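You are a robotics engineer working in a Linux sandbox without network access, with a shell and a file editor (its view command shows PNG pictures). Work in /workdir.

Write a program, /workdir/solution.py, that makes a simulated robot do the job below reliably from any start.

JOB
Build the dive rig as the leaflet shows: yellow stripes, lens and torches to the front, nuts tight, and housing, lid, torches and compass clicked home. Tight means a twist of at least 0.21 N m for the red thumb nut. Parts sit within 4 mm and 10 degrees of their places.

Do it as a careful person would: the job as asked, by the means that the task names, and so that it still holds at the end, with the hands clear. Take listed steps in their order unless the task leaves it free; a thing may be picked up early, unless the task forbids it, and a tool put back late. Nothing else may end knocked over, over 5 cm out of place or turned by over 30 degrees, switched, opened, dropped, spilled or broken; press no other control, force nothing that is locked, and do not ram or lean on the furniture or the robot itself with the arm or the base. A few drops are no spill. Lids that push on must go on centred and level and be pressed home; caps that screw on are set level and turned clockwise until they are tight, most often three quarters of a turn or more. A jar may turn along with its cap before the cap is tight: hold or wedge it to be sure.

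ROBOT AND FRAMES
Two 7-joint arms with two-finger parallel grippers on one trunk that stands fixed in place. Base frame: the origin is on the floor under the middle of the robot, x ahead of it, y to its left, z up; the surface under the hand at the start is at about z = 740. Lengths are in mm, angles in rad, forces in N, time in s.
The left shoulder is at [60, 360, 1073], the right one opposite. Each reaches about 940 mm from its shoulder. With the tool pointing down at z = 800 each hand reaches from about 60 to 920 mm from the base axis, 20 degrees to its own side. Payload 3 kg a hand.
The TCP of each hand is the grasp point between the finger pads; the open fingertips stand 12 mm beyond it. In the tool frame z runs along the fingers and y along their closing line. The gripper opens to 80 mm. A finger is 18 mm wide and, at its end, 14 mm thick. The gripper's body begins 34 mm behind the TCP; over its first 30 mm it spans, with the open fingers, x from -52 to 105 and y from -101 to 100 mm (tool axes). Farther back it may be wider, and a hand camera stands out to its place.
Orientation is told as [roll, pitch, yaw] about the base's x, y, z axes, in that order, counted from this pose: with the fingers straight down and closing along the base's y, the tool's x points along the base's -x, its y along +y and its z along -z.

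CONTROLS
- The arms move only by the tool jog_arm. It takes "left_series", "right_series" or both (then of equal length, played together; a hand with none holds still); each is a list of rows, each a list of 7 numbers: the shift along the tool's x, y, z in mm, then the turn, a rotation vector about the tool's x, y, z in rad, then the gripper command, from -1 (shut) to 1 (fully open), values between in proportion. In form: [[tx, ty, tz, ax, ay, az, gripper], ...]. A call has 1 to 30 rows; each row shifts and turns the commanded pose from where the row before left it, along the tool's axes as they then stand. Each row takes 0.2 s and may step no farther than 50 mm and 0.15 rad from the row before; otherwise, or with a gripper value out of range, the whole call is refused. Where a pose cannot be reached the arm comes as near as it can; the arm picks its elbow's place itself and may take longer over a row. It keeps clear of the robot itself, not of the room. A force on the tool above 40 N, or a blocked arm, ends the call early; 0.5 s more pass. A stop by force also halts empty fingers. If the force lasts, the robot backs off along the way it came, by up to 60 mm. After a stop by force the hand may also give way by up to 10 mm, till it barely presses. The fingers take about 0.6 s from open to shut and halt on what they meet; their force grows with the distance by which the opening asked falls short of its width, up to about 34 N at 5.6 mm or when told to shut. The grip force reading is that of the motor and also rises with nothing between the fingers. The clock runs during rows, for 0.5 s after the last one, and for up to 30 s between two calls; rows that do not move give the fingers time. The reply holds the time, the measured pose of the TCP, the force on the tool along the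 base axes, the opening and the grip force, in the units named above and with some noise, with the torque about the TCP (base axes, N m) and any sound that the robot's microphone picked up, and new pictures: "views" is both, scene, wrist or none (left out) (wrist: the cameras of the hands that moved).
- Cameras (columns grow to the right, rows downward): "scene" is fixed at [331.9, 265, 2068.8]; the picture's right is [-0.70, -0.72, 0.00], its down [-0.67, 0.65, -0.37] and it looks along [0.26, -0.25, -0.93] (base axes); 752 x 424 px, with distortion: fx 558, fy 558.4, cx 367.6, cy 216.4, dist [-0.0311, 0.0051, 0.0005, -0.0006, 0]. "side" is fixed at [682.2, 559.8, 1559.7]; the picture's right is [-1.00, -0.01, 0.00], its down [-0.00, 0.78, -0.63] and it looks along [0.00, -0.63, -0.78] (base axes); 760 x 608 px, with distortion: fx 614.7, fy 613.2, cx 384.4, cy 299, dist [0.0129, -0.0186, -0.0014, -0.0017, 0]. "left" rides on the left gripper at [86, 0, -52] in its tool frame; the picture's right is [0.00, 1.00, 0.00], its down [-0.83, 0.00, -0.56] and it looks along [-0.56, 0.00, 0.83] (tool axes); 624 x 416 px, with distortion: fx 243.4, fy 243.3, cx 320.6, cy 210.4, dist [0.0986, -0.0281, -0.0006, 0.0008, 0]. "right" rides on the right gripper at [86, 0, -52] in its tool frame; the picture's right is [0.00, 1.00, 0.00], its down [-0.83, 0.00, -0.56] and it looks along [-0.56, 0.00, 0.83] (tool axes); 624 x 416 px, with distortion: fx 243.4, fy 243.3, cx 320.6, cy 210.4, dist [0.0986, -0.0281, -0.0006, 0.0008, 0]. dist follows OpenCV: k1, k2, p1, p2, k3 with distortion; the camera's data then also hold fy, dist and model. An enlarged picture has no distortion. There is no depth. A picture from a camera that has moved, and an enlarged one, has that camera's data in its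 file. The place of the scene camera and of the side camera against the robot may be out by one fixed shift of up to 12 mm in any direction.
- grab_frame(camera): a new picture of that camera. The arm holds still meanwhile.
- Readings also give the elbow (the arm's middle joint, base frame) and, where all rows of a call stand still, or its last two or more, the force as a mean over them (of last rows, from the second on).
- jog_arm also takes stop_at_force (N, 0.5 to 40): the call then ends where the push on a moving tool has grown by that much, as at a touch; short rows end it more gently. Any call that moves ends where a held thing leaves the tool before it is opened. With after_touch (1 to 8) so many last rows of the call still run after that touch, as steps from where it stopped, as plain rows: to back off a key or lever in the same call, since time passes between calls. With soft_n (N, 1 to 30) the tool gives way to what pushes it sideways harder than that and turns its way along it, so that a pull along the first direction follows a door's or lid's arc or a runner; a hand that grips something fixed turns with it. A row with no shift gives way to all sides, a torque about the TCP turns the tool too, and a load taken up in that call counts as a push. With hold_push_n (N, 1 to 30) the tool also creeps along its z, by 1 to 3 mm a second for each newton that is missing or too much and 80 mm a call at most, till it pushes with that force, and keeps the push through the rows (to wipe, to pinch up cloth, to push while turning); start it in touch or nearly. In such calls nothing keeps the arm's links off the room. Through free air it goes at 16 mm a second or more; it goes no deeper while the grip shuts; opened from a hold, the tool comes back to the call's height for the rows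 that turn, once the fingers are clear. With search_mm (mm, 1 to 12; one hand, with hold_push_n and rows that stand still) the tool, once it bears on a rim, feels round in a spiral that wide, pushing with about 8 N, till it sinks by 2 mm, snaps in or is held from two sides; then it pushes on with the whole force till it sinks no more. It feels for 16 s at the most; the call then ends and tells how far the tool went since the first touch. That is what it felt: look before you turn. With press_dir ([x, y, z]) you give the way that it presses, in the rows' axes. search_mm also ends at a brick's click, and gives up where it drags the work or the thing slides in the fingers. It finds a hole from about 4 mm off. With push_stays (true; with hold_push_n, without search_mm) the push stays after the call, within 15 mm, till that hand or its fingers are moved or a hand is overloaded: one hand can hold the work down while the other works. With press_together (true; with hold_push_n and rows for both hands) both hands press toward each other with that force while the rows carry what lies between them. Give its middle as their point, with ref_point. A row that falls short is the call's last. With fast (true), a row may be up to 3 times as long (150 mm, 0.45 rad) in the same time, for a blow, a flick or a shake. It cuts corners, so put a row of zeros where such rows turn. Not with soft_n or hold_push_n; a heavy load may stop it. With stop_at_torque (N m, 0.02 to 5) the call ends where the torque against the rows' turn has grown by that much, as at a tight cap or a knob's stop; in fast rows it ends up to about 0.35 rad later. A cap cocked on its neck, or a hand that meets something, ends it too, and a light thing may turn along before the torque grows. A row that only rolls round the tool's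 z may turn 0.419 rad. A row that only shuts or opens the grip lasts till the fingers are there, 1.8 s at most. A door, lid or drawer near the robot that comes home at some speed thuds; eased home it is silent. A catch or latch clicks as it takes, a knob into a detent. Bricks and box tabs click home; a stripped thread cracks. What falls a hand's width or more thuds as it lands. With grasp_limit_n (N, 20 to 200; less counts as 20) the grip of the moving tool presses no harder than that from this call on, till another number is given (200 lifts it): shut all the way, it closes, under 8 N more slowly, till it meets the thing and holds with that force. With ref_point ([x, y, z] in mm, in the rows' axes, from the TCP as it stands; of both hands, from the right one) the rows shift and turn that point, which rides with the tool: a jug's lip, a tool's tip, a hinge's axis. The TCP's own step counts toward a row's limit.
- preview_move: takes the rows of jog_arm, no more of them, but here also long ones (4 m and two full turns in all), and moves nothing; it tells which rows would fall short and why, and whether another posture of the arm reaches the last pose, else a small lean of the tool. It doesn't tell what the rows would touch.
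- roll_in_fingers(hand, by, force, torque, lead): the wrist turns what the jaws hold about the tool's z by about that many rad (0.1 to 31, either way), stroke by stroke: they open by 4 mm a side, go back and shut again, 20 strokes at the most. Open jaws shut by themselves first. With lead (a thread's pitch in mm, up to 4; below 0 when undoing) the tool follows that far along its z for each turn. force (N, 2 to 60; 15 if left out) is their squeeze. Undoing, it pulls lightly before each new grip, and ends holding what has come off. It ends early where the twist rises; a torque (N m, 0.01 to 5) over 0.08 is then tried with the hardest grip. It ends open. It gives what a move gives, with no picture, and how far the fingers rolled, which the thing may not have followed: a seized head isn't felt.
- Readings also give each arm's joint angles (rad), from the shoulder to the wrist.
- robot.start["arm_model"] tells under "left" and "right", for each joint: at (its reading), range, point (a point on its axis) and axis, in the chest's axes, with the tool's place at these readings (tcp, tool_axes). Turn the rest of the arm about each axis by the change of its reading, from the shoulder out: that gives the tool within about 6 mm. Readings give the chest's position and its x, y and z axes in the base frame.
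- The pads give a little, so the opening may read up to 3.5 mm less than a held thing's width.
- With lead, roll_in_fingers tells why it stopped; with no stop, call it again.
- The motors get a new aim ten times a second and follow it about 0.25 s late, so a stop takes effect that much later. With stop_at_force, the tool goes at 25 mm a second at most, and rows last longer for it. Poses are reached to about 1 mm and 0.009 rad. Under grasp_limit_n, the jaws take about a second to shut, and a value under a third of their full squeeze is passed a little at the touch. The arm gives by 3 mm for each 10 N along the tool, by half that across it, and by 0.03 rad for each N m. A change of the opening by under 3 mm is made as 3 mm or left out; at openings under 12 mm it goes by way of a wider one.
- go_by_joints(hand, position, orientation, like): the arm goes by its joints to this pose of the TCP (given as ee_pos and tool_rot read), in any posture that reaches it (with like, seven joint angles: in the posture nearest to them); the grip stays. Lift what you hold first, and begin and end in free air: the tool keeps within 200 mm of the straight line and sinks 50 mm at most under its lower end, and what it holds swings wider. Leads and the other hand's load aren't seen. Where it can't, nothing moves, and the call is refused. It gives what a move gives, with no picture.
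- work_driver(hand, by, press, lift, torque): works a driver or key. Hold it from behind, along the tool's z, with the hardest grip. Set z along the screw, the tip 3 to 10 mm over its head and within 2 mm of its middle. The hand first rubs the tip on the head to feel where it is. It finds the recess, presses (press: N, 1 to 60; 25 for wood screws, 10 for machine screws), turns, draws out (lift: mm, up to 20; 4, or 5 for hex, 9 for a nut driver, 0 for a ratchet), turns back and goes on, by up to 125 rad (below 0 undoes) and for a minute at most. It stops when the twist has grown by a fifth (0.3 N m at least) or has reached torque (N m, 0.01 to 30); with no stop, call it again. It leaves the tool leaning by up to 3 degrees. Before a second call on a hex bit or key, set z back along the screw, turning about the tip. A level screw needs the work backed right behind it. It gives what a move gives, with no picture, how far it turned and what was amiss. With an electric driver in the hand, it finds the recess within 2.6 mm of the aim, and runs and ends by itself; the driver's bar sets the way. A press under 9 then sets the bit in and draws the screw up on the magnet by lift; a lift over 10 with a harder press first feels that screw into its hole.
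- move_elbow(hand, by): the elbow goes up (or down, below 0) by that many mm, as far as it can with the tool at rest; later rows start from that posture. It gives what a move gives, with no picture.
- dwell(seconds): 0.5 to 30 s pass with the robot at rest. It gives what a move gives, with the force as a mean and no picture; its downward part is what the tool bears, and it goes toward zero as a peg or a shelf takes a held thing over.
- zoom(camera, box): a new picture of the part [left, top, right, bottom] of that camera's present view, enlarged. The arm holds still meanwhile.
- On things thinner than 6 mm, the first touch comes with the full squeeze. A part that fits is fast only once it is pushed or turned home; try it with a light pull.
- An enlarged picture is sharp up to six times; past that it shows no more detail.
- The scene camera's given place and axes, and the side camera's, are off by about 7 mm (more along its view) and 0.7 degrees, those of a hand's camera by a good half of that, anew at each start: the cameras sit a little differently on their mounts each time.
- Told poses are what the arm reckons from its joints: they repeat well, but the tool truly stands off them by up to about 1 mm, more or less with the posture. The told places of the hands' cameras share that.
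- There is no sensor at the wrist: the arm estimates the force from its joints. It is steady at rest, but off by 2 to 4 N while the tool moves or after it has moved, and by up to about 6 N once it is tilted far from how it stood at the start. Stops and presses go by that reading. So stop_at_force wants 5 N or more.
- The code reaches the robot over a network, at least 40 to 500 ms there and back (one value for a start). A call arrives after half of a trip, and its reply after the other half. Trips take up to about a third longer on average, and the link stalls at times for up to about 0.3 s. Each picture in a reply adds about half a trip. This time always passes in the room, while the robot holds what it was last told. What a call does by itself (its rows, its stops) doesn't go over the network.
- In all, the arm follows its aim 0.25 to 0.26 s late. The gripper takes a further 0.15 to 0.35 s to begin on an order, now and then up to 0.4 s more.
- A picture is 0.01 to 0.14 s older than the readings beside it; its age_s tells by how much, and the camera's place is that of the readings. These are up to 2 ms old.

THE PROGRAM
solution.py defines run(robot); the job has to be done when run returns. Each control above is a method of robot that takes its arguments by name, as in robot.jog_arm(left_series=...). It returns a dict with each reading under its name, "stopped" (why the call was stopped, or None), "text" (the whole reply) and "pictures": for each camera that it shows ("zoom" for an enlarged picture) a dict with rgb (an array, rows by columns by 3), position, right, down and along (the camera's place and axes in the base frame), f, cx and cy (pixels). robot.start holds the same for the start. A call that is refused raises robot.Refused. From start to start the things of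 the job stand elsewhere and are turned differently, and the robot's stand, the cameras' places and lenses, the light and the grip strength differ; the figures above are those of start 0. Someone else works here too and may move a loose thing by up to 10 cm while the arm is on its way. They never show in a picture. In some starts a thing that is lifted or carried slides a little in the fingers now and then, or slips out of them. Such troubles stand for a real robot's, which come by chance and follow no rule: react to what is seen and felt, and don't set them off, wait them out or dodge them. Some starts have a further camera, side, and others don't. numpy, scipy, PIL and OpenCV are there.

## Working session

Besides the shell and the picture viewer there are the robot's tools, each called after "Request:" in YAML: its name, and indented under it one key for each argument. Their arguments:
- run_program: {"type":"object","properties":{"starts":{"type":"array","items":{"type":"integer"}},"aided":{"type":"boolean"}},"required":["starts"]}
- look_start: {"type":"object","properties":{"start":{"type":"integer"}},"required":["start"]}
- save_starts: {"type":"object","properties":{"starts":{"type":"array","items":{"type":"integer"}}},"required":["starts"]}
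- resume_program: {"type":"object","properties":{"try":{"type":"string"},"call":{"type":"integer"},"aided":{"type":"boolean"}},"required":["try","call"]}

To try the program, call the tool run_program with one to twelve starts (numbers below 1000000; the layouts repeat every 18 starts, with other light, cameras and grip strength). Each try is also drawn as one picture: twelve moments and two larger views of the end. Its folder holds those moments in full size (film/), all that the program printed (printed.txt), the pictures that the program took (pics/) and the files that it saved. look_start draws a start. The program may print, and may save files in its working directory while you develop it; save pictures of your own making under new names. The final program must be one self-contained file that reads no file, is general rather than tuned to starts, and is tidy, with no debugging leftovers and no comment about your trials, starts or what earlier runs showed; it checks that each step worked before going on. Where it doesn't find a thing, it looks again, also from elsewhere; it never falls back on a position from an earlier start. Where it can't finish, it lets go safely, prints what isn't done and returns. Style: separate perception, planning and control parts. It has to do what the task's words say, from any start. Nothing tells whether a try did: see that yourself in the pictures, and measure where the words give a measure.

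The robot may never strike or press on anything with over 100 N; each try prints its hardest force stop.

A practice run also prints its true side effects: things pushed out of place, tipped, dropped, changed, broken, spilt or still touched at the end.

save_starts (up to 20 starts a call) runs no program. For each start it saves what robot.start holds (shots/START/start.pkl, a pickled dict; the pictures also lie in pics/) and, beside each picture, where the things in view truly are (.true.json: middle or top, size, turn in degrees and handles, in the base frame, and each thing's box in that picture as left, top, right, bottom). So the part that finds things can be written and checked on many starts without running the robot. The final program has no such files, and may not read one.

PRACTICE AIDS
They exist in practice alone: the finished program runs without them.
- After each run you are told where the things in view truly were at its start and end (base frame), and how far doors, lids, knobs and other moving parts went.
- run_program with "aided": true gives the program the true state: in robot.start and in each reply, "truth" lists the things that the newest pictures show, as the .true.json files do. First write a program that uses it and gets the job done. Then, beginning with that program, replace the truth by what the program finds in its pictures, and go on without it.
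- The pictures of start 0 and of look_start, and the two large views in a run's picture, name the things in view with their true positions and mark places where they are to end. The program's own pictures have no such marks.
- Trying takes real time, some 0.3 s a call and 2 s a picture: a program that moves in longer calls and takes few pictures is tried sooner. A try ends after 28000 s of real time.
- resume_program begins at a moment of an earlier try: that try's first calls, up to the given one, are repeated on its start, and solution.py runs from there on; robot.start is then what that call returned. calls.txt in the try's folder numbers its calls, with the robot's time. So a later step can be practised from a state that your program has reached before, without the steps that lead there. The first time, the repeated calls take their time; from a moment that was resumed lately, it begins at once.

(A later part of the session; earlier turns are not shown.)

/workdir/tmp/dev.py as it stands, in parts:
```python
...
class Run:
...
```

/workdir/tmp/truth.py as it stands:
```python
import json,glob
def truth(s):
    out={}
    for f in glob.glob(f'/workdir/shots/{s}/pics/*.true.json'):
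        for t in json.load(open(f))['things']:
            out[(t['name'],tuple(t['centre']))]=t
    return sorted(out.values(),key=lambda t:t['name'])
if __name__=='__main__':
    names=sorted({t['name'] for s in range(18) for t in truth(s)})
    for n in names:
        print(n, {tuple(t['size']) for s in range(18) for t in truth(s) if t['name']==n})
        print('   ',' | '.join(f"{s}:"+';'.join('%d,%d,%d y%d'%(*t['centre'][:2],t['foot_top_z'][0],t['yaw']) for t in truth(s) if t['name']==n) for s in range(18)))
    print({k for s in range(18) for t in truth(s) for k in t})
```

```bash
cd /workdir && cat tmp/hooks.py tmp/build.py tmp/dev.py tmp/v.py tmp/tr.sh tmp/x_drops.py tmp/t22.py
```

```text
# ---- development hooks ----
import pickle, time, traceback, os
np.set_printoptions(precision=3, suppress=True, linewidth=200)
_LOG = []; _OUT = []; _T0 = time.process_time()
def _fmt(a):
    if isinstance(a, Fit):
        p = '' if a.pose is None else ' @%.1f,%.1f,%.1f y%.1f l%.2f' % (*a.pose[:3, 3], np.degrees(heading(a.pose)), lean(a.pose))
        return '#%d ' % getattr(a, 'number', -1) + 'e%.2f c%.2f n%d in%.1f x=%s%s' % (a.edges, a.colours, a.count, a.in_picture, ','.join('%.3g' % round(v, 3 if abs(v) < .095 else 2) for v in a.x), p)
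    return '%.2f' % a if isinstance(a, float) else str(a)
def TRACE(*a):
    _OUT.append('[%d] ' % len(_LOG) + ' '.join(map(_fmt, a)))
_KNOWN = ('t:', 'left_', 'right_', 'chest ', 'left joints', 'right joints')
class _Rec:
    def __init__(s, robot): s._r = robot; s.start = robot.start; s.Refused = robot.Refused
    def __getattr__(s, name):
        def call(**k):
            r = getattr(s._r, name)(**k)
            _LOG.append((name, k, dict(r)))
            if name not in ('zoom', 'grab_frame'):
                extra = [l for l in r['text'].split('\n') if l.strip() and not l.startswith(_KNOWN + ('stops so far', 'stopped in'))]
                if extra or r['stopped']: TRACE('   !', name, r.get('t'), (r['stopped'] or '')[:110], '|', ' / '.join(extra)[:330])
            return r
        return call
_FITS = []
_view_init, _fit_pose = View.__init__, fit_pose
def _vi(self, *a, **k): _view_init(self, *a, **k); self.number = len(_LOG) - 1
View.__init__ = _vi
def _names(bodies): return [(next((n for n, k in KINDS.items() if k.__dict__.get('shape') is s), None), T) for s, T in bodies]
def fit_pose(views, bodies, sigma, others=(), frame=None, **o):
    r = _fit_pose(views, bodies, sigma, others, frame, **o); r.number = len(_FITS)
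    _FITS.append(dict(views=[(v.number, v.pose, v.grey) for v in views], bodies=_names(bodies), others=_names(others), sigma=sigma, frame=frame, pose=r.pose, score=r.score))
    return r
def _state(b):
    return dict(fix=[(t.kind.name, t.pose) for t in b.scene.fixtures], things=[(t.kind.name, t.pose, t.mounted) for t in b.scene.things],
                arms=[(a.mount, a.grey, a.asked) for a in b.arms], done={k: (b.scene.things.index(v) if v in b.scene.things else True) for k, v in b.done.items()}, start=_START[0], calls=len(_LOG) + _OFFSET[0])
def _restore(b, st):
    b.scene.fixtures = [Thing(KINDS[n], T) for n, T in st['fix']]; b.scene.things = [Thing(KINDS[n], T, m) for n, T, m in st['things']]
    for a, (m, g, k) in zip(b.arms, st['arms']): a.mount, a.grey, a.asked = m, g, k
    b.done = {k: (v if v is True else b.scene.things[v]) for k, v in st['done'].items()}
_STATES = {}; _START = []; _OFFSET = [0]
def CHECKPOINT(b, name):
    _STATES[name] = _state(b); TRACE('=====', name, 't=%s' % b.link.reading['t'], 'cpu %.0f' % (time.process_time() - _T0))
    if name == STOP: raise SystemExit
def run(robot):
    robot = _Rec(robot); st = pickle.loads(RESUME) if RESUME else None
    if st: robot.start = {**st['start'], **robot.start}; _OFFSET[0] = st['calls']
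    _START.append({k: v for k, v in robot.start.items() if k not in ('pictures', 'truth')})
    try:
        b = Builder(robot)
        if st: _restore(b, st)
        b.build()
    except SystemExit: pass
    except Trouble as e: _OUT.append('GAVE UP %s' % e); print(_OUT[-1])
    except BaseException: _OUT.append(traceback.format_exc()[-1200:]); print(_OUT[-1][-200:])
    finally:
        open('trace.txt', 'w').write('\n'.join(_OUT) + '\n'); pickle.dump(_STATES, open('states.pkl', 'wb'))
        for n, k, r in _LOG:
            for p in r['pictures'].values(): p['rgb'] = cv2.imencode('.jpg', np.asarray(p['rgb']), [1, 97])[1]
        pickle.dump((_START[0], _LOG, _FITS), open('log.pkl', 'wb')); print('calls', len(_LOG), 't', b.link.reading['t'], 'cpu %.0f' % (time.process_time() - _T0))
def TORQUE(b): return 0.45 if 9 not in b.done else 1.5
"""python tmp/build.py [stop=NAME] [resume=RUN:NAME] | final"""
import glob,sys,pickle,re
src=''.join(open(f).read() for f in sorted(glob.glob('/workdir/src/*.py')))
o=dict(a.split('=') for a in sys.argv[1:] if '=' in a)
if 'final' in sys.argv:
    src=re.sub(r'(?m)^ *(TRACE|CHECKPOINT)\(.*\n','',src)
else:
    st=None
    if 'resume' in o:
        d,n=o['resume'].split(':'); s=pickle.load(open(f'/workdir/runs/{d}/states.pkl','rb'))[n]; st=pickle.dumps(s); print('resume at call',s['calls'])
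    src+=open('/workdir/tmp/hooks.py').read()+(open('/workdir/tmp/'+o['extra']).read() if 'extra' in o else '')+f'STOP={o.get("stop")!r}\nRESUME={st!r}\n'
compile(src,'solution.py','exec'); open('/workdir/solution.py','w').write(src)
import glob,pickle,sys,json,os
def load(upto='99'):
    g={'__name__':'lib'}
    import types; m=types.ModuleType('lib'); sys.modules['lib']=m
    for f in sorted(glob.glob('/workdir/src/*.py')):
        if os.path.basename(f)[:2]<=upto: exec(compile(open(f).read(),f,'exec'),m.__dict__)
    return m
lib=load()
lib.TRACE=lib.CHECKPOINT=lambda *a:None
from lib import *
def overlay(view,items,scale=2,others=(),crop=None,col=(0,255,0)):
    im=cv2.resize(view.rgb[:,:,::-1],None,fx=scale,fy=scale,interpolation=cv2.INTER_CUBIC).copy()
    C=inv(view.pose); alluv=[]
    for k,(sh,T) in enumerate(items):
        s=Sighting(view,sh,C@T,[(a,C@b) for j,(a,b) in enumerate(items) if j!=k]+[(a,C@b) for a,b in list(others)+view.blockers],most=3000)
        for u in (s.uv+0.5)*scale-0.5: cv2.circle(im,(int(u[0]*16),int(u[1]*16)),12,col,-1,cv2.LINE_AA,4)
    return im[::-1,::-1].copy()
def sheet(ims,out,cols=2,labels=None):
    h=max(i.shape[0] for i in ims); w=max(i.shape[1] for i in ims); rows=(len(ims)+cols-1)//cols
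    M=np.zeros((rows*h,cols*w,3),np.uint8)
    for k,i in enumerate(ims):
        r,c=divmod(k,cols); M[r*h:r*h+i.shape[0],c*w:c*w+i.shape[1]]=i
        if labels: cv2.putText(M,str(labels[k]),(c*w+3,r*h+16),0,0.55,(0,255,255),1,cv2.LINE_AA)
    cv2.imwrite(out,M)
def ring_report(views,shape,T,others=(),reach=12,width=3.0,minn=25):
    """fit each ring's radius, height, and (x,y) offsets, core"""
    acc={}
    for v in views:
        C=inv(v.pose); s=Sighting(v,shape,C@T,[(a,C@b) for a,b in others],most=6000)
        if len(s.uv)<3: continue
        s.scan(reach); tag=shape.tag[s.index]
        for key in {tuple(t) for t in tag}:
            m=(tag==key).all(1); sol=shape.solids[key[0]]; Rm=sol.at[:3,:3]
            t=shape.tangent[s.index[m]]; out=np.cross(t,Rm[:,2])
            if key[1]<0: out=unit(shape.left[s.index[m]]+shape.right[s.index[m]])
            ol=out@Rm; P=s.points[m]
            dirs=[out,np.tile(Rm[:,2],(m.sum(),1)),np.sign(ol[:,:1])*(abs(ol[:,:1])>.05)*Rm[:,0],np.sign(ol[:,1:2])*(abs(ol[:,1:2])>.05)*Rm[:,1],np.tile(Rm[:,0],(m.sum(),1)),np.tile(Rm[:,1],(m.sum(),1))]
            J=np.column_stack([((v.pixels(apply(C@T,P+.01*d))-s.uv[m])*s.across[m]).sum(1)/.01 for d in dirs])
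            acc.setdefault(key,[]).append((J,s.steps[m],s.strength[m]))
    for key in sorted(acc):
        J,st,w0=(np.concatenate(c) for c in zip(*acc[key])); sol=shape.solids[key[0]]
        if len(J)<minn: continue
        rect=max(sol.core)>0
        sg=np.array([1e-3 if rect else 1,1,1 if rect else 1e-3,1 if rect else 1e-3,1,1]); x=np.zeros(6)
        for wd in [width]*6+[width*.6]*5+[1.2]*5+[.8]*6:
            off=st-(J@x)[:,None]; w=w0*np.exp(-.5*(off/wd)**2); tt=w.sum(1); o=(w*off).sum(1)/(tt+1e-9); ww=tt/(tt+.15)
            H=J.T@(J*ww[:,None])+np.diag(3/sg**2); x=x+np.linalg.solve(H,J.T@(ww*o)-3*x/sg**2)
        pr=sol.profile[key[1]] if key[1]>=0 else (0,0)
        size='half %.2f %.2f'%(sol.core[0]+pr[0]+x[2],sol.core[1]+pr[0]+x[3]) if rect else 'r %.2f'%(pr[0]+x[0])
        print('  solid %d ring %2d %-14s -> %s z %.2f off %.2f %.2f  n=%d agree %.2f'%(*key,tuple(pr),size,pr[1]+x[1],x[4],x[5],len(J),ww.mean()/.85))
from truth import truth
def meas(r,h): return pose(*r[h+'_ee_pos'],*r[h+'_tool_rot'][::-1])@TOOL_DOWN
@lru_cache(None)
def run8():
    S,C,B=pickle.load(open('/workdir/tmp/ba.pkl','rb')); out={}
    for n,h,p,r in pickle.load(open('/workdir/runs/008_start0/log.pkl','rb')):
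        if h+'_ee_pos' not in r: continue
        v=View(p,meas(r,h)@CAMERA_MOUNT@twist(C['010_start0',h][:6]),np.array({'left':[185,187,178.],'right':[135,140,138.]}[h])); v.hand=h; v.name=n; out.setdefault(n.rsplit('_',1)[0],[]).append(v)
    return out
def crop(view,items,size=310,margin=1.15,draw=True,centre=None,half=None,gamma=.7):
    sh,T=items[0]; C=inv(view.pose)
    uv=view.pixels(apply(C@T,sh.edge)); uv=uv[view.inside(uv)]
    c=(uv.min(0)+uv.max(0))/2; h=(uv.max(0)-uv.min(0)).max()/2*margin; k=size/2/h
    M=np.array([[-k,0,size/2+k*c[0]],[0,-k,size/2+k*c[1]]]); im=cv2.warpAffine((255*(view.rgb[:,:,::-1]/255.)**gamma).astype(np.uint8),M,(size,size),flags=cv2.INTER_CUBIC)
    if draw:
      for j,(sh,T) in enumerate(items):
        s=Sighting(view,sh,C@T,[(a,C@b) for i,(a,b) in enumerate(items) if i!=j]+[(a,C@b) for a,b in view.blockers],most=3000)
        for u in s.uv@M[:,:2].T+M[:,2]: cv2.circle(im,(int(u[0]*16),int(u[1]*16)),12,(0,255,0),-1,cv2.LINE_AA,4)
    return im
def survey_views(s):
    S,C,B=pickle.load(open('/workdir/tmp/ba.pkl','rb')); d='010_start0' if s==0 else f'011_start{s}'; out={}
    L=pickle.load(open(f'/workdir/runs/{d}/log.pkl','rb')); grey={}
    for n,h,p,r in L:
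        if n[:4]=='wide': grey.setdefault(h,[]).append(p['rgb'][20:110,200:420].reshape(-1,3))
    for n,h,p,r in L:
        if n[:4] in('wide','zoom'):
            v=View(p,meas(r,h)@CAMERA_MOUNT@twist(C[d,h][:6]),np.median(np.concatenate(grey[h]),axis=0)); v.hand=h; v.tool=meas(r,h); out[n,h]=v
    return out
def ortho(v,z,x0,x1,y0,y1,k=1.0):
    X,Y=np.meshgrid(np.arange(x1,x0,-1/k),np.arange(y1,y0,-1/k),indexing='ij'); uv=v.project(np.stack([X,Y,X*0+z],-1)).astype(np.float32)
    im=cv2.remap(v.rgb[:,:,::-1].copy(),uv[...,0],uv[...,1],cv2.INTER_CUBIC)
    for x in range(int(np.ceil(x0/50))*50,x1,50): cv2.line(im,(0,int((x1-x)*k)),(6,int((x1-x)*k)),(0,255,255)); cv2.putText(im,str(x),(8,int((x1-x)*k)+4),0,.35,(0,255,255))
    for y in range(int(np.ceil(y0/50))*50,y1,50): cv2.line(im,(int((y1-y)*k),0),(int((y1-y)*k),6),(0,255,255)); cv2.putText(im,str(y),(int((y1-y)*k)-10,16),0,.35,(0,255,255))
    return im
KEY={'rig base':'base','trim weight':'weight','hand grip':'grip','rig camera':'camera','filter':'filter','top bar':'bar','float':'float','rig housing':'housing','housing lid':'lid','thumb nut':'nut','torch':'torch'}
def true_poses(s):
    out=[]
    for t in truth(s):
        k=[v for n,v in KEY.items() if n in t['name']][0]; T=pose(*t['centre'][:2],t['foot_top_z'][0],np.radians(t['yaw']))
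        out.append((k,T@pose(y=4.5) if k=='housing' else T))
    return out
def with_fingers(V):
    for v in V.values(): v.blockers=[(finger_shape(80),v.tool)]
    return V
class Run:
    def __init__(s,name):
        s.dir=glob.glob(f'/workdir/runs/{name}*')[0]; s.start,s.log,s.fits=pickle.load(open(s.dir+'/log.pkl','rb'))
    def reading(s,n):
        return next(r for _,_,r in s.log[n::-1] if 'left_ee_pos' in r)
    def view(s,n,place=None,grey=None):
        name,k,r=s.log[n]; p=dict(next(iter(r['pictures'].values()))); p['rgb']=cv2.imdecode(p['rgb'],1); h=k['camera']; rd=s.reading(n)
        v=View(p,place if place is not None else meas(rd,h)@CAMERA_MOUNT,grey); v.tool=meas(rd,h); v.blockers=[(finger_shape(round(rd[h+'_width'])),v.tool)]; return v
    def fit(s,k):
        f=dict(s.fits[k]); f['views']=[s.view(*v) for v in f['views']]
        for key in('bodies','others'): f[key]=[(KINDS[n].shape,T) for n,T in f[key] if n]
        return f
    def show(s,k,scale=1):
        f=s.fit(k); M=f['pose']@inv(f['bodies'][0][1])
        return [overlay(v,[(a,M@T) for a,T in f['bodies']],scale,f['others']) for v in f['views']]
    def calls(s,a,b,h=None):
        for n in range(a-1,min(b,len(s.log))):
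            name,k,r=s.log[n]
            if 'left_ee_pos' not in r: continue
            hh=h or k.get('hand') or ('left' if 'left_series' in k else 'right'); rows=np.array(k.get(hh+'_series',[[0]*7]))
            print(n+1,name[:4],hh[0],len(rows),rows[:,:3].sum(0).round(1),k.get('stop_at_force',''),'t',r['t'],r[hh+'_ee_pos'],r[hh+'_tool_rot'],'F',r[hh+'_ft_force'],'M',r[hh+'_wrist_torque'],'w',r[hh+'_width'],'STOP' if r['stopped'] else '')
"""v.py RUN fits... -> m1.png ; v.py RUN c A B ; v.py RUN p calls..."""
from dev import *
R=Run(sys.argv[1]); a=sys.argv[2:]
if a[0]=='c': R.calls(int(a[1]),int(a[2]))
elif a[0]=='p': sheet([R.view(int(n)-1).rgb[::-1,::-1,::-1] for n in a[1:]],'/workdir/tmp/m1.png',2,a[1:])
else:
    ims=[(im,k) for k in a for im in R.show(int(k))]; sheet([i for i,k in ims],'/workdir/tmp/m1.png',2,[k for i,k in ims])
#!/bin/bash
# tr.sh RUN [from-pattern] [to-pattern]
sed -n "/${2:-.}/,/${3:-ZZZ}/p" /workdir/runs/$1*/trace.txt | grep -v "confirm\|^   *[~^Fsr]" | sed 's/ @.*//; s/stopped in row.*|/STOP |/' | cut -c1-${W:-150}
_KEY={'rig base':'base','trim weight':'weight','hand grip':'grip','rig camera':'camera','filter':'filter','top bar':'bar','float':'float','rig housing':'housing','housing lid':'lid','thumb nut':'nut','torch':'torch'}
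def _build(b):
    rng = np.random.default_rng(int(abs(b.link.reading['left_ee_pos'][0] * 100 + b.link.reading['right_ee_pos'][2] * 10)))
    b.persist(b.survey); b.persist(b.place_base); out = []; x0 = b.scene.bench[0, 3]
    slots = {s: [(x0 + dx, s * y) for y, dx in ((390, 30), (300, -20), (215, 40), (190, -40), (90, 55), (30, 0), (300, 70), (390, -40))] for s in (1, -1)}
    for name in 'camera lid housing filter grip weight grip weight compass nut float torch nut float torch bar'.split():
        try:
            kind = KINDS[name]; plans = []
            for t in b.scene.named(name):
                side = np.sign(t.pose[1, 3]); 
                if not slots[side]: side = -side
                x, y = slots[side][0]
                for yaw in (0, pi / 2, pi, -pi / 2):
                    p = Planner(b.scene, t).transfer(b.arms, pose(x, y, TABLE + 150, yaw + rng.uniform(-.6, .6)))
                    if p: plans.append((p.cost, p, t, side))
            if not plans: continue
            _, p, t, side = min(plans, key=lambda a: a[0]); arm = p.arm
            if not b.take(t, p): continue
            x, y = slots[side].pop(0); natural = rng.random() < 0.45
            T = p.place.goal @ inv(arm.in_hand); c = bearings(T)
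            c[2] = max(T[2, 3] - 150 + rng.uniform(70, 150), TABLE + (200 if abs(y) < 250 else 150))
            if not natural: c[4] = rng.choice([-1, 1]) * rng.uniform(.5, .95); c[5] = rng.uniform(-.3, .3)
            b.travel(arm, tool_at(*c[:3], c[3])); arm.follow(arm.line(tool_at(*c)))
            d = rng.uniform(0, 2 * pi); v = inv(arm.tool)[:3, :3] @ np.array([np.cos(d), np.sin(d), 0]) * (22 if natural else 8)
            arm.follow([arm.tool @ pose(*(-v * k)) for k in (1, 2, 3)])
            g = min(arm.width + 10, 80) / 40 - 1
            b.link.call('jog_arm', **{arm.side + '_series': [[*v, 0, 0, 0, g]] * 5})
            arm.load = None; arm.set_fingers(80); b.scene.forget(t)
            def eye(px, py): return tool_at(np.clip(px - 10, 380, 800), py, TABLE + 230, pitch=0.25)
            b.travel(arm, eye(x + 40, y)); wide = arm.wide_view(); tr = _LOG[-1][2].get('truth') or []
            tr = tr['things'] if isinstance(tr, dict) else tr
            cand = [np.array(q['centre'], float) for q in tr if any(n in q['name'] and k == name for n, k in _KEY.items()) and not any(norm(np.array(q['centre']) - o['spot']) < 4 for o in out)]
            spot = min(cand, key=lambda q: norm(q[:2] - [x, y])) if cand else np.array([x, y, TABLE + 10])
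            r = kind.shape.radius + (25 if cand else 80); vs = []
            for dx, dy in ((0, 90), (0, -90), (110, 0)):
                b.travel(arm, eye(spot[0] + dx, spot[1] + dy))
                vs.append(arm.view_of(spot + r * np.r_[np.eye(3), -np.eye(3)]))
            out.append(dict(name=name, natural=natural, at=(x, y), spot=spot, wide=(wide.number, wide.pose, wide.grey), views=[(w.number, w.pose, w.grey) for w in vs], known=[(t.kind.name, t.pose, t.mounted) for t in b.scene.things]))
            TRACE('drop', name, natural, (round(x), round(y)), spot)
            pickle.dump((out, [(t.kind.name, t.pose) for t in b.scene.fixtures]), open('drops.pkl', 'wb'))
        except Trouble as e:
            TRACE('TROUBLE', name, e)
            for a in b.arms:
                if a.load: b.scene.forget(a.load); a.load = None; a.set_fingers(80)
Builder.build = _build
from dev import *
for name in sys.argv[1:]:
    R=Run(name); out={}
    for k,f in enumerate(R.fits):
        n=f['bodies'][0][0]
        if len(f['views'])!=1 or f['score']<.55 or n not in PINCHES or n in('bar','filter','torch') or f['frame'] is not None: continue
        num,place,_=f['views'][0]; d=norm(place[:3,3]-f['pose'][:3,3])
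        if d>230: continue
        g=R.fit(k); r=fit_pose(g['views'],[(g['bodies'][0][0],f['pose'])],[2,2,3,0,0,.02 if KINDS[n].turns else 0],g['others'])
        out.setdefault(R.log[num][1]['camera'],[]).append((n,d,r.pose[2,3]-(744 if f['pose'][2,3]>742 else 740)))
    for h,L in out.items(): print(name,h,'median %.2f'%np.median([a[2] for a in L]),' '.join('%s%d:%.1f'%(n[:2],d,z) for n,d,z in L))
```

```bash
cd /workdir && for s in 4 6 7 8; do echo "== $s"; grep -v "confirm\|found\|gripped\|tray\|leaflet" runs/019_start$s/trace.txt | sed 's/ @.*//' | cut -c1-170 | head -60; done
```

```text
== 4
[8] mount [ 0.842 -1.573  3.222  0.002 -0.006 -0.003] 0.98
[21] mount [-2.257  0.08   1.327  0.001  0.002  0.005] 0.96
[26] plan base True 5.40 0.00
[28] take base right [627.55   5.64 767.08   0.89   0.22   0.  ] 64 [-12.3 -49.8]
[36] held base #170 e0.71 c0.85 n621 in0.7 x=-0.4,-0.16,5.15,-0.003,-0.085,0.001
[38]    ! jog_arm 77.00 stopped in row 6 (right hand): the force on the tool changed by as much as was asked; the commanded pose now l | 
[38] set down [-0.1 -0.2  0.8] -6.40
[44] take camera left [762.54 133.15 780.53  -0.05   0.     0.  ] 80 [-17.8 -57.8]
[55]    ! jog_arm 117.70  | heard: thud
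[65] drop camera False (452, 390) [408. 468. 753.]
[67] take lid left [575.1  344.04 758.79   1.54   0.     0.  ] 45 [-1.8 -6.1]
[78]    ! jog_arm 175.80  | heard: thud
[88] drop lid False (402, 300) [361. 146. 748.]
[90] take filter left [583.26 242.95 789.4    1.57   0.6   -0.  ] 20 [-17.5  -0.1]
[100]    ! jog_arm 231.80  | heard: thud
[101]    ! jog_arm 233.60  | heard: thud
[109] drop filter False (462, 215) [-383.  236.    2.]
[111] take grip left [759.52 342.85 823.41   0.     0.     0.  ] 45 [-66.4 -74.4]
[121]    ! jog_arm 273.40  | heard: thud, thud, thud
[130] drop grip False (382, 190) [142. 189.  60.]
[132] take weight left [770.42 223.15 757.33  -0.79   0.     0.  ] 62 [-0.3 -8.4]
[142]    ! jog_arm 326.70  | heard: thud
[152] drop weight False (477, 90) [476.852  90.    750.   ]
[154] take grip left [648.31 231.37 823.42   0.     0.     0.  ] 45 [ -66.4 -100.7]
[164]    ! jog_arm 370.50  | heard: thud
[173] drop grip False (422, 30) [421.852  30.    750.   ]
[175] take weight left [705.13 225.41 757.31  -2.09   0.     0.  ] 62 [ -0.3 -40.6]
[181]    ! jog_arm 401.90 stopped in row 4 (left hand): the held thing left the tool; the commanded pose is now the measured one | 
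[181] TROUBLE weight the weight did not come up with the hand
[186] take compass right [ 564.48 -249.57  762.6     0.04    0.      0.  ] 46 [ -5.6 -43.9]
[194]    ! jog_arm 440.70 stopped in row 1 (right hand): the arm was blocked (forearm on something outside); the commanded pose is now t | the right forearm leant on some
[195]    ! jog_arm 442.30  | hardest press of base, trunk or arm so far: 46 N
[196]    ! jog_arm 444.10  | heard: thud / hardest press of base, trunk or arm so far: 46 N
[197]    ! jog_arm 445.70  | hardest press of base, trunk or arm so far: 46 N
[198]    ! jog_arm 452.20  | hardest press of base, trunk or arm so far: 46 N
[200]    ! jog_arm 454.60  | hardest press of base, trunk or arm so far: 46 N
[202]    ! jog_arm 457.40  | hardest press of base, trunk or arm so far: 46 N
[204]    ! jog_arm 460.00  | hardest press of base, trunk or arm so far: 46 N
[205] drop compass False (452, -390) [ 451.852 -390.     750.   ]
[206]    ! jog_arm 467.10  | hardest press of base, trunk or arm so far: 46 N
[207] take nut right [ 620.81 -280.99  758.5     0.      0.      0.  ] 46 [ -1.5 -14. ]
[208]    ! jog_arm 471.10  | hardest press of base, trunk or arm so far: 46 N
[209]    ! jog_arm 474.90  | hardest press of base, trunk or arm so far: 46 N
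[211]    ! jog_arm 478.70  | hardest press of base, trunk or arm so far: 46 N
[212]    ! jog_arm 480.80  | hardest press of base, trunk or arm so far: 46 N
[213]    ! jog_arm 482.40  | hardest press of base, trunk or arm so far: 46 N
[214]    ! jog_arm 485.70  | hardest press of base, trunk or arm so far: 46 N
[215]    ! jog_arm 488.10  | right hand out of reach, approached as far as the arm can: row 8 (row 8: the arm would meet the robot's body; short by 0.0 mm and 0.052 rad) 
[216]    ! jog_arm 489.10  | right hand out of reach, approached as far as the arm can: row 1 (row 1: the arm would meet the robot's body; short by 6.0 mm and 0.0 rad) / 
[217]    ! jog_arm 490.90  | heard: thud / hardest press of base, trunk or arm so far: 46 N
[218]    ! jog_arm 493.00  | hardest press of base, trunk or arm so far: 46 N
[219]    ! jog_arm 496.00  | hardest press of base, trunk or arm so far: 46 N
[221]    ! jog_arm 498.50  | hardest press of base, trunk or arm so far: 46 N
[223]    ! jog_arm 501.10  | hardest press of base, trunk or arm so far: 46 N
[225]    ! jog_arm 503.90  | hardest press of base, trunk or arm so far: 46 N
[226] drop nut False (402, -300) [ 401.852 -300.     750.   ]
[227]    ! jog_arm 509.00  | hardest press of base, trunk or arm so far: 46 N
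[228] take float right [ 684.92 -248.79  779.49    0.      0.      0.  ] 52 [-22.5 -16.9]
[229]    ! jog_arm 513.10  | hardest press of base, trunk or arm so far: 46 N
[230]    ! jog_arm 516.00  | hardest press of base, trunk or arm so far: 46 N
== 6
[8] mount [ 2.386 -2.336  1.589  0.    -0.001 -0.003] 0.97
[21] mount [-2.992  3.653  8.1   -0.     0.003 -0.001] 0.95
[26] plan base True 5.30 0.00
[28] take base right [722.64 -65.35 767.06   1.52   0.23   0.  ] 64 [-12.3 -49.7]
[36] held base #143 e0.74 c0.95 n615 in0.7 x=-0.03,-0.053,-0.2,0.005,-0.001,-0.001
[38]    ! jog_arm 68.90 stopped in row 9 (right hand): the force on the tool changed by as much as was asked; the commanded pose now l | 
[38] set down [ 0.1 -0.5  0.6] -5.10
[44] take camera left [693.91 294.52 784.45   1.57   0.     0.  ] 42 [-21.3 -35.8]
[54]    ! jog_arm 102.80  | heard: thud
[63] drop camera True (511, 390) [534. 411. 762.]
[65] take lid left [632.24 295.66 758.64   1.56   0.15   0.  ] 45 [-0.4 -9.4]
[75]    ! jog_arm 142.50  | heard: thud
[84] drop lid True (461, 300) [440. 339. 748.]
[86] take housing left [761.88 296.05 781.78   1.56   0.45   0.  ] 54 [-22.  -46.2]
[96]    ! jog_arm 185.20  | heard: thud
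[105] drop housing False (521, 215) [504. 234. 764.]
[107] take filter left [642.35 182.69 788.    -1.58   0.     0.  ] 20 [-19.3 -65.2]
[117]    ! jog_arm 223.10  | heard: thud
[126] drop filter False (441, 190) [460. 158. 742.]
[128] take grip left [835.12 269.64 823.35   0.    -0.15   0.  ] 45 [-48.7 -91.3]
[138]    ! jog_arm 266.60  | heard: thud
[148] drop grip False (536, 90) [549.  82. 761.]
[150] take weight left [751.69 205.24 757.33   0.     0.     0.  ] 62 [ -0.3 -34.6]
[160]    ! jog_arm 308.50  | heard: thud
[169] drop weight True (481, 30) [475.  56. 763.]
[171] take grip left [819.43  67.99 819.25  -0.26  -0.22  -0.  ] 45 [-64.5 -83. ]
[181]    ! jog_arm 346.30  | heard: thud, thud
[191] drop grip False (551, 300) [682. 292. 758.]
[193] take weight left [603.11  93.87 753.37  -2.09   0.     0.  ] 62 [ -0.4 -30.6]
[212] drop weight True (441, 390) [432. 357. 746.]
[216] take compass right [ 616.85 -291.67  762.64    3.14    0.      0.  ] 46 [ -5.6 -37.6]
[226]    ! jog_arm 437.70  | heard: thud
[235] drop compass True (511, -390) [ 510.942 -390.     750.   ]
[237] take nut right [ 671.94 -325.9   758.46    0.      0.      0.  ] 46 [-1.5 -2.8]
[247]    ! jog_arm 476.80  | heard: thud
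[256] drop nut True (461, -300) [ 415. -299.  755.]
[258] take float right [ 743.3  -302.36  779.53    0.      0.      0.  ] 52 [-22.5 -13.9]
[268]    ! jog_arm 518.60  | heard: thud
[278] drop float False (521, -215) [ 359. -164.  757.]
[280] take torch right [ 820.23 -332.55  798.37   -0.      0.      0.  ] 46 [-18.4 -21.8]
[290]    ! jog_arm 562.10  | heard: thud
[299] drop torch False (441, -190) [ 525. -173.  755.]
[301] take nut right [ 683.29 -244.22  758.48    0.      0.      0.  ] 46 [ -1.5 -41.7]
[306] TROUBLE nut the hand met something on its way to the nut
[308] take float right [ 813.1  -189.08  775.53   -1.05    0.      0.  ] 52 [-22.5 -53.9]
[319]    ! jog_arm 620.00  | heard: thud
[328] drop float True (536, -90) [555.  75. 757.]
[330] take torch right [ 820.45 -264.31  795.41   -0.      0.      0.  ] 46 [-26.7 -72.7]
[340]    ! jog_arm 663.60  | heard: thud
[350] drop torch False (481, -30) [359. -94. 755.]
[352] take bar right [ 721.48 -408.13  765.14   -0.     -0.      0.01] 52 [ -7.1 -44.2]
[362]    ! jog_arm 713.50  | heard: thud
[371] drop bar True (551, -300) [ 547. -325.  774.]
== 7
[8] mount [-0.695 -0.462 -9.435  0.002  0.003  0.005] 0.97
[21] mount [-3.79  -2.516 -9.594 -0.    -0.005  0.003] 0.95
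[26] plan base True 5.20 0.00
[29] take base left [658.87  38.28 767.01  -2.74   0.23   0.  ] 64 [-12.3 -49.7]
[38] held base #162 e0.73 c0.79 n628 in0.8 x=-0.08,-0.043,0.015,0,0.004,-0.002
[40]    ! jog_arm 78.80 stopped in row 9 (left hand): the force on the tool changed by as much as was asked; the commanded pose now li | 
[40] set down [-0.5 -0.2  0.5] -7.00
[46] take camera left [638.6  339.61 784.54  -1.61   0.15   0.  ] 42 [-26.3 -32.4]
[56]    ! jog_arm 114.00  | heard: thud
[65] drop camera True (454, 390) [465. 449. 753.]
[67] take lid left [576.83 341.09 758.71   1.53   0.     0.  ] 45 [-1.7 -6. ]
[78]    ! jog_arm 158.50  | heard: thud
[87] drop lid False (404, 300) [458. 360. 748.]
[89] take housing left [725.01 311.5  776.27  -1.56   0.38   0.  ] 54 [-16.7  -7.8]
[99]    ! jog_arm 204.30  | heard: thud
[108] drop housing False (464, 215) [262.  36. 764.]
[110] take filter left [584.12 219.43 787.65  -1.6    0.45   0.  ] 20 [-16.1 -56.9]
[120]    ! jog_arm 244.60  | heard: thud
[129] drop filter True (384, 190) [403. 184. 760.]
[131] take grip left [633.89 247.31 823.43   0.     0.     0.  ] 45 [ -66.4 -106.7]
[141]    ! jog_arm 277.80  | heard: thud
[150] drop grip True (479, 90) [535. 110. 754.]
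[152] take weight left [707.01 220.94 757.26  -2.36   0.     0.  ] 62 [ -0.3 -29. ]
[162]    ! jog_arm 320.90  | heard: thud
[171] drop weight True (424, 30) [431.  61. 762.]
[173] take grip left [780.59 340.01 823.46   0.     0.     0.  ] 45 [-66.5 -95.2]
[183]    ! jog_arm 360.00  | heard: thud
[193] drop grip False (494, 300) [584. 313. 758.]
[195] take weight left [770.09 216.64 758.67   0.52  -0.15   0.  ] 62 [ -0.4 -25.8]
[202]    ! jog_arm 399.10 stopped in row 13 (left hand): the held thing left the tool; the commanded pose is now the measured one | heard: thud
[202] TROUBLE weight the left arm did not get through (stopped in row 13 (left hand): the held thing left the tool; the commanded pose is now the measured one)
[206] take compass right [ 567.46 -240.57  762.54    3.13    0.      0.  ] 46 [-5.5 -7.8]
[214]    ! jog_arm 432.10 stopped in row 11 (right hand): the arm was blocked (forearm on something outside); the commanded pose is now  | the right forearm leant on some
[215]    ! jog_arm 433.10 stopped in row 2 (right hand): the arm was blocked; the commanded pose is now the measured one | the right forearm leant on something, up to 62 
[216]    ! jog_arm 433.90 stopped in row 2 (right hand): the arm was blocked (forearm on something outside); the commanded pose is now t | the right forearm leant on some
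[217]    ! jog_arm 434.90 stopped in row 1 (right hand): the arm was blocked (forearm on something outside); the commanded pose is now t | the right forearm leant on some
[218]    ! jog_arm 436.90 stopped in row 2 (right hand): the arm was blocked (forearm on something outside); the commanded pose is now t | the right forearm leant on some
[218] TROUBLE compass the right arm did not get through (stopped in row 2 (right hand): the arm was blocked (forearm on something outside); the commanded pose is now the 
[219]    ! jog_arm 443.30 stopped in row 2 (right hand): the arm was blocked (forearm on something outside); the commanded pose is now t | the right forearm leant on some
[219] TROUBLE nut the right arm did not get through (stopped in row 2 (right hand): the arm was blocked (forearm on something outside); the commanded pose is now the meas
[220]    ! jog_arm 448.20 stopped in row 1 (right hand): the arm was blocked (forearm on something outside); the commanded pose is now t | the right forearm leant on some
[220] TROUBLE float the right arm did not get through (stopped in row 1 (right hand): the arm was blocked (forearm on something outside); the commanded pose is now the me
[221]    ! jog_arm 454.50 stopped in row 1 (right hand): the arm was blocked (forearm on something outside); the commanded pose is now t | the right forearm leant on some
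[221] TROUBLE torch the right arm did not get through (stopped in row 1 (right hand): the arm was blocked (forearm on something outside); the commanded pose is now the me
[222]    ! jog_arm 464.00  | the right forearm leant on something, up to 100 N / hardest press of base, trunk or arm so far: 100 N
[223] take nut right [ 622.8  -275.31  758.48    0.52    0.      0.  ] 46 [ -1.5 -31.1]
[224]    ! jog_arm 467.50  | hardest press of base, trunk or arm so far: 100 N
[225]    ! jog_arm 472.30  | hardest press of base, trunk or arm so far: 100 N
[227]    ! jog_arm 475.60  | hardest press of base, trunk or arm so far: 100 N
[228]    ! jog_arm 477.50  | hardest press of base, trunk or arm so far: 100 N
[229]    ! jog_arm 479.00  | hardest press of base, trunk or arm so far: 100 N
[230]    ! jog_arm 481.70  | hardest press of base, trunk or arm so far: 100 N
[231]    ! jog_arm 484.30  | hardest press of base, trunk or arm so far: 100 N
[232]    ! jog_arm 485.10  | right hand out of reach, approached as far as the arm can: row 1 (row 1: the arm would meet the robot's body; short by 8.0 mm and 0.0 rad) / 
[233]    ! jog_arm 486.80  | heard: thud / hardest press of base, trunk or arm so far: 100 N
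[234]    ! jog_arm 488.40  | hardest press of base, trunk or arm so far: 100 N
[235]    ! jog_arm 491.30  | hardest press of base, trunk or arm so far: 100 N
[237]    ! jog_arm 493.10  | hardest press of base, trunk or arm so far: 100 N
[239]    ! jog_arm 495.60  | hardest press of base, trunk or arm so far: 100 N
[241]    ! jog_arm 497.90  | hardest press of base, trunk or arm so far: 100 N
== 8
[8] mount [ 0.802 -0.467 -4.359 -0.007  0.004 -0.003] 0.98
[21] mount [ 5.684  4.325  4.227 -0.005  0.006  0.001] 0.95
[26] plan base True 5.80 0.00
[28] take base right [650.04 -57.49 766.8    0.14   0.23   0.  ] 64 [-12.  -49.5]
[36] held base #130 e0.75 c0.91 n617 in0.7 x=0.1,-0.039,-0.045,0.004,-0.003,-0.003
[38]    ! jog_arm 79.80 stopped in row 9 (right hand): the force on the tool changed by as much as was asked; the commanded pose now l | 
[38] set down [-0.4 -0.  -0.2] -5.20
[44] take camera left [636.28 234.7  784.43   1.58   0.15   0.  ] 42 [-20.3 -32.3]
[54]    ! jog_arm 117.30  | heard: thud
[63] drop camera True (453, 390) [414. 386. 762.]
[65] take lid left [574.14 234.71 758.73   1.57   0.15   0.  ] 45 [-0.5 -9.2]
[75]    ! jog_arm 162.30  | heard: thud
[84] drop lid False (403, 300) [359. 321. 748.]
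[86] take filter left [585.69 121.38 788.    -1.57   0.     0.  ] 20 [-19.2 -65.2]
[96]    ! jog_arm 205.60  | heard: thud
[105] drop filter True (463, 215) [443. 209. 742.]
[107] take grip left [777.31 240.85 823.45   0.     0.     0.  ] 45 [-66.4 -74.6]
[117]    ! jog_arm 244.50  | heard: thud
[126] drop grip True (383, 190) [356. 188. 782.]
[128] take weight left [645.52 117.03 757.34  -2.36   0.     0.  ] 62 [-0.3 -8.6]
[138]    ! jog_arm 291.40  | heard: thud
[147] drop weight False (478, 90) [515.  67. 751.]
[149] take grip left [605.27  38.12 819.45   0.     0.     0.  ] 45 [-56.7 -96.7]
[159]    ! jog_arm 332.90  | heard: thud, thud
[168] drop grip False (423, 30) [326. -69. 754.]
[170] take weight left [517.54  66.17 753.41   0.26   0.     0.  ] 62 [ -0.4 -26.7]
[177] take compass right [ 566.18 -341.    762.57   -0.      0.      0.  ] 46 [ -5.6 -43.9]
[187]    ! jog_arm 393.80  | heard: thud
[196] drop compass True (453, -390) [ 452.759 -390.     750.   ]
[198] take nut right [ 635.6  -377.93  758.48    0.      0.      0.  ] 46 [ -1.5 -25.7]
[208]    ! jog_arm 434.10  | heard: thud
[217] drop nut True (403, -300) [ 451. -315.  748.]
[219] take float right [ 703.09 -343.11  779.45    0.      0.      0.  ] 52 [-22.5 -13.2]
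[229]    ! jog_arm 476.20  | heard: thud
[238] drop float False (463, -215) [ 568. -219.  757.]
[240] take torch right [ 769.81 -381.32  798.25   -0.      0.      0.  ] 46 [-18.5 -21.9]
[250]    ! jog_arm 514.50  | heard: thud
[259] drop torch True (383, -190) [ 361. -196.  768.]
[261] take nut right [ 622.39 -308.3   758.48    1.31    0.      0.  ] 46 [ -1.5 -41.7]
[271]    ! jog_arm 555.90  | heard: thud
[280] drop nut False (478, -90) [417. -69. 760.]
[282] take float right [ 770.43 -227.08  775.39    0.79    0.      0.  ] 52 [-22.4 -58.6]
[292]    ! jog_arm 595.70  | heard: thud
[301] drop float True (423, -30) [550. -19. 757.]
[303] take torch right [ 769.91 -313.42  795.25   -0.      0.      0.  ] 46 [-26.5 -72.5]
[313]    ! jog_arm 632.20  | heard: thud
[322] drop torch True (493, -300) [ 499. -329.  771.]
[324] take bar right [ 703.65 -494.95  764.26   -0.16   -0.19    0.28] 43 [ -0.7 -20.6]
[344] drop bar False (383, -390) [ 337. -371.  757.]
```

```bash
cd /workdir/tmp && timeout 500 python t22.py 019_start4 019_start6 019_start7 019_start8 | cut -c1-200
```

```text
019_start4 right median -0.17 ba179:0.4 ba132:0.9 ba184:0.5 co177:1.5 nu218:-0.9 nu211:-1.0 co125:1.0 nu180:-0.1 fl221:-0.1 nu198:0.1 nu123:-0.2 fl178:-0.2 nu164:-0.3 fl137:-0.1 fl229:-0.9 nu159:-0.2 
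019_start4 left median 0.04 ca186:0.1 we204:0.1 we185:-0.9 ca140:0.1 li177:0.6 ho220:-0.1 li121:-0.0 gr218:-0.5 gr215:-0.7 ho200:1.0 gr172:-0.2 we185:0.3 gr182:0.1 we174:0.1 gr182:0.1 gr182:0.0 we120:
019_start6 right median 0.15 ba125:0.6 ba170:0.6 co155:1.8 nu145:1.2 nu139:0.3 co117:1.4 nu152:-0.3 fl200:-0.1 nu180:-0.2 nu115:-0.3 fl172:0.0 nu167:1.3 co229:0.6 fl130:-0.2 nu153:-0.3 nu115:-0.3 fl17
019_start6 left median -0.42 ca182:-0.3 li191:-0.6 ho195:-0.5 we171:-2.7 ca141:-0.3 li186:0.1 ho228:-0.4 li125:-0.5 ho201:0.6 gr210:-0.5 we195:-3.4 ho152:-0.2 we205:0.3 gr208:-0.7 we198:-0.3 gr166:-0.
019_start7 left median 0.13 ba198:0.2 ba143:0.3 ba187:0.3 ca157:0.7 li188:0.3 gr176:0.3 li133:0.2 ho212:0.1 gr215:0.7 ho155:0.1 gr227:-0.6 gr185:-0.4 we169:-0.4 we157:-0.4 we131:-0.1 gr228:-0.3 gr186:
019_start7 right median 0.14 co188:1.2 fl217:-0.8 nu170:0.4 nu171:0.5 ho185:2.7 co136:0.9 nu216:-0.2 nu133:0.0 fl188:-0.5 nu229:-0.5 fl149:0.3 fl182:-0.2
019_start8 right median -0.54 ba176:-0.2 gr196:-0.7 ba129:-0.5 ba172:-0.1 co161:0.8 nu208:-0.9 nu196:-0.9 co122:0.6 nu157:-0.4 fl202:-0.7 nu164:-0.3 nu119:-0.6 fl176:-0.7 nu159:-0.9 co222:0.7 fl134:-0
019_start8 left median -0.20 ca195:-0.1 li204:0.0 ho206:-0.0 ca152:-0.2 li193:0.6 li132:-0.3 we201:-1.2 gr224:-0.5 ho206:0.2 gr180:-0.6 we184:0.5 we183:-0.4 we128:-0.1 gr223:-0.4 gr180:-0.6
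```

```bash
cd /workdir/tmp && cat > t25.py <<'E'
from dev import *
np.set_printoptions(precision=2,suppress=True,linewidth=200)
for name,a,b in (('019_start4',190,198),('019_start7',211,216)):
    R=Run(name)
    for n in range(a,b):
        nm,k,r=R.log[n]
        if 'right_ee_pos' in r: print(n+1,r['right_ee_pos'],r['right_tool_rot'],'elbow',r['right_elbow'],np.array(r['right_joint angles']),(r['stopped'] or '')[:60])
print(R.log[213][2]['text'])
print(R.start['arm_model']['right'])
import glob
for d in sorted(glob.glob('/workdir/runs/01[789]*')):
    R=Run(os.path.basename(d)); 
    for h in('left','right'):
        E=np.array([r[h+'_elbow'] for _,_,r in R.log if h+'_elbow' in r]); print(d[-12:],h,E.min(0),E.max(0))
E
python t25.py
```

```text
191 [564.8, -249.7, 763.3] [0.007, 0.0, 0.032] elbow [273.0, -274.9, 1305.1] [ 0.45  0.53 -0.19  2.29  0.31  0.35 -0.04] 
192 [564.5, -249.6, 782.4] [0.007, 0.002, 0.032] elbow [259.9, -274.0, 1316.1] [ 0.49  0.48 -0.24  2.31  0.32  0.38 -0.04] 
193 [451.6, -389.0, 890.6] [0.003, 0.004, -3.042] elbow [108.0, -370.2, 1395.9] [ 0.08 -0.11 -0.17  2.75 -0.04  0.49 -3.28] 
194 [451.3, -389.8, 890.4] [0.009, 0.002, -3.042] elbow [83.8, -571.1, 1321.1] [ 1.29 -0.69 -1.5   2.67 -1.02  0.84 -2.6 ] stopped in row 1 (right hand): the arm was blocked (forearm 
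195 [458.1, -412.9, 890.2] [0.009, 0.002, -3.042] elbow [80.1, -575.1, 1318.0] [ 1.27 -0.69 -1.52  2.64 -1.03  0.85 -2.65] 
196 [446.5, -374.6, 890.4] [0.011, 0.002, -3.042] elbow [88.0, -566.1, 1325.0] [ 1.3  -0.67 -1.48  2.69 -1.02  0.83 -2.57] 
197 [446.7, -374.6, 890.4] [0.009, 0.002, -3.042] elbow [87.9, -566.9, 1324.1] [ 1.3  -0.68 -1.48  2.69 -1.02  0.83 -2.57] 
198 [481.4, -390.2, 970.3] [0.0, 0.25, -0.002] elbow [110.2, -410.0, 1391.9] [ 0.94 -0.18 -1.    2.42 -0.18  1.08  0.07] 
212 [567.6, -239.9, 782.2] [-0.002, 0.005, 3.117] elbow [261.0, -272.0, 1315.1] [ 0.5   0.49 -0.23  2.29  0.29  0.38 -3.09] 
213 [453.6, -390.8, 889.9] [0.004, 0.0, 0.836] elbow [109.9, -388.0, 1394.9] [ 0.55 -0.12 -0.66  2.74 -0.14  0.5  -0.81] 
214 [454.1, -389.3, 889.9] [-0.251, -0.74, 0.829] elbow [88.9, -588.1, 1305.0] [ 1.33 -0.72 -1.7   3.02  0.14 -0.46 -1.44] stopped in row 11 (right hand): the arm was blocked (forearm
215 [453.3, -389.5, 889.7] [-0.257, -0.736, 0.834] elbow [87.7, -590.1, 1304.0] [ 1.33 -0.72 -1.69  3.02  0.16 -0.46 -1.47] stopped in row 2 (right hand): the arm was blocked; the comm
216 [452.7, -389.7, 889.1] [-0.256, -0.735, 0.836] elbow [88.0, -589.0, 1304.0] [ 1.33 -0.72 -1.69  3.02  0.16 -0.46 -1.47] stopped in row 2 (right hand): the arm was blocked (forearm 
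t: 432.1
left_ee_pos: [340.2, 400.1, 1059.9]
left_tool_rot: [0.0, 0.002, -0.003]
left_ft_force: [-0.4, -0.5, -1.3]
left_wrist_torque: [-0.01, -0.04, 0.09]
left_width: 80.0
left_grip_force: 0.0
left_joint angles: [-0.747, -1.018, 0.545, 2.819, 0.475, 1.3, -0.579]
left_elbow: [-80.9, 171.0, 1299.0]
right_ee_pos: [454.1, -389.3, 889.9]
right_tool_rot: [-0.251, -0.74, 0.829]
right_ft_force: [0.9, 0.8, 1.7]
right_wrist_torque: [0.07, 0.25, 0.17]
right_width: 28.1
right_grip_force: 41.1
right_joint angles: [1.335, -0.716, -1.696, 3.021, 0.136, -0.463, -1.443]
right_elbow: [88.9, -588.1, 1305.0]
right joints allow a turn about the tool's z of: [4.189, -1.396]
the right forearm leant on something, up to 36 N
chest position: [-0.2, 0.6, 1073.1]
chest axes: [[1.0, 0.0, 0.0], [0.0, 1.0, -0.0006], [0.0, 0.0006, 1.0]]
stops so far: 1
stopped in row 11 (right hand): the arm was blocked (forearm on something outside); the commanded pose is now the measured one
{'at': [0.05498, -0.06318, 0.02321, 2.14675, 0.00175, 1.05802, 0.07714], 'range': [[-2.86234, 2.86234], [-1.72788, 1.72788], [-2.86234, 2.86234], [0.10472, 3.03687], [-2.86234, 2.86234], [-0.57596, 3.12414], [-3.64774, 2.07694]], 'point': [[60.0, -360.0, 0.0], [60.0, -360.0, 0.0], [40.1, -361.1, 315.4], [122.2, -354.7, 320.6], [496.1, -325.5, 204.1], [496.1, -325.5, 204.1], [583.9, -318.7, 97.1]], 'axis': [[0.0, 0.0, 1.0], [-0.055, 0.9985, 0.0], [-0.063, -0.0035, 0.998], [-0.0781, 0.9969, -0.0015], [0.8688, 0.0673, -0.4906], [-0.0773, 0.997, 0.0], [0.0, 0.0, -1.0]], 'slides': [False, False, False, False, False, False, False], 'tcp': [583.9, -318.7, -2.9], 'tool_axes': [[-1.0, -0.0002, 0.0], [-0.0002, 1.0, 0.0], [0.0, 0.0, -1.0]]}
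s/017_start0 left [-132.9  359.  1336.9] [-132.9  359.  1336.9]
s/017_start0 right [ 143.  -332.1 1161. ] [ 373.  -146.9 1381.1]
s/018_start1 left [-132.   164.9 1116.1] [ 371.   372.  1397.1]
s/018_start1 right [-134.2 -478.1 1235.8] [ 342.1 -141.9 1397. ]
s/018_start2 left [-138.9  209.  1167. ] [ 373.   387.2 1399.1]
s/018_start2 right [-135.1 -394.1 1258.2] [ 328.1 -247.  1399.1]
s/018_start3 left [-133.1  217.9 1122.9] [ 382.1  392.  1399.3]
s/018_start3 right [-134.1 -538.9 1198.9] [ 333.1 -217.9 1396.1]
s/018_start5 left [-136.  190. 1117.] [ 382.9  438.9 1394.1]
s/018_start5 right [-135.  -386.9 1231. ] [ 343.  -132.  1394.2]
s/019_start4 left [-218.1   62.1 1105.9] [ 356.   465.  1395.9]
s/019_start4 right [-136.1 -594.  1106. ] [ 385.  -209.  1395.9]
s/019_start6 left [-134.    82.  1095.1] [ 358.1  521.9 1399. ]
s/019_start6 right [-133.  -457.8 1118.9] [ 372.1 -168.  1399.1]
s/019_start7 left [-133.   171.  1178.1] [ 368.9  457.1 1399.2]
s/019_start7 right [-134.2 -607.1 1131.2] [ 371.1 -271.  1394.9]
s/019_start8 left [-136.   219.9 1216.1] [ 348.2  409.9 1400.2]
s/019_start8 right [-132.1 -485.1 1188. ] [ 365.1 -176.1 1399.2]
```

```bash
cd /workdir && ls runs/019_start7 runs/019_start7/film; ls start0/pics shots | head -30
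```

```text
runs/019_start7:
calls.txt
drops.pkl
film
film.png
log.pkl
pics
printed.txt
solution.py
states.pkl
trace.txt

runs/019_start7/film:
00_0s.png
01_23s.png
02_73s.png
03_103s.png
04_132s.png
05_171s.png
06_214s.png
07_270s.png
08_335s.png
09_418s.png
10_522s.png
11_630s.png
shots:
0
1
10
11
12
13
14
15
16
17
2
3
4
5
6
7
8
9

start0/pics:
000_left.json
000_left.png
000_right.json
000_right.png
000_scene.json
000_scene.png
000_side.json
000_side.png
```

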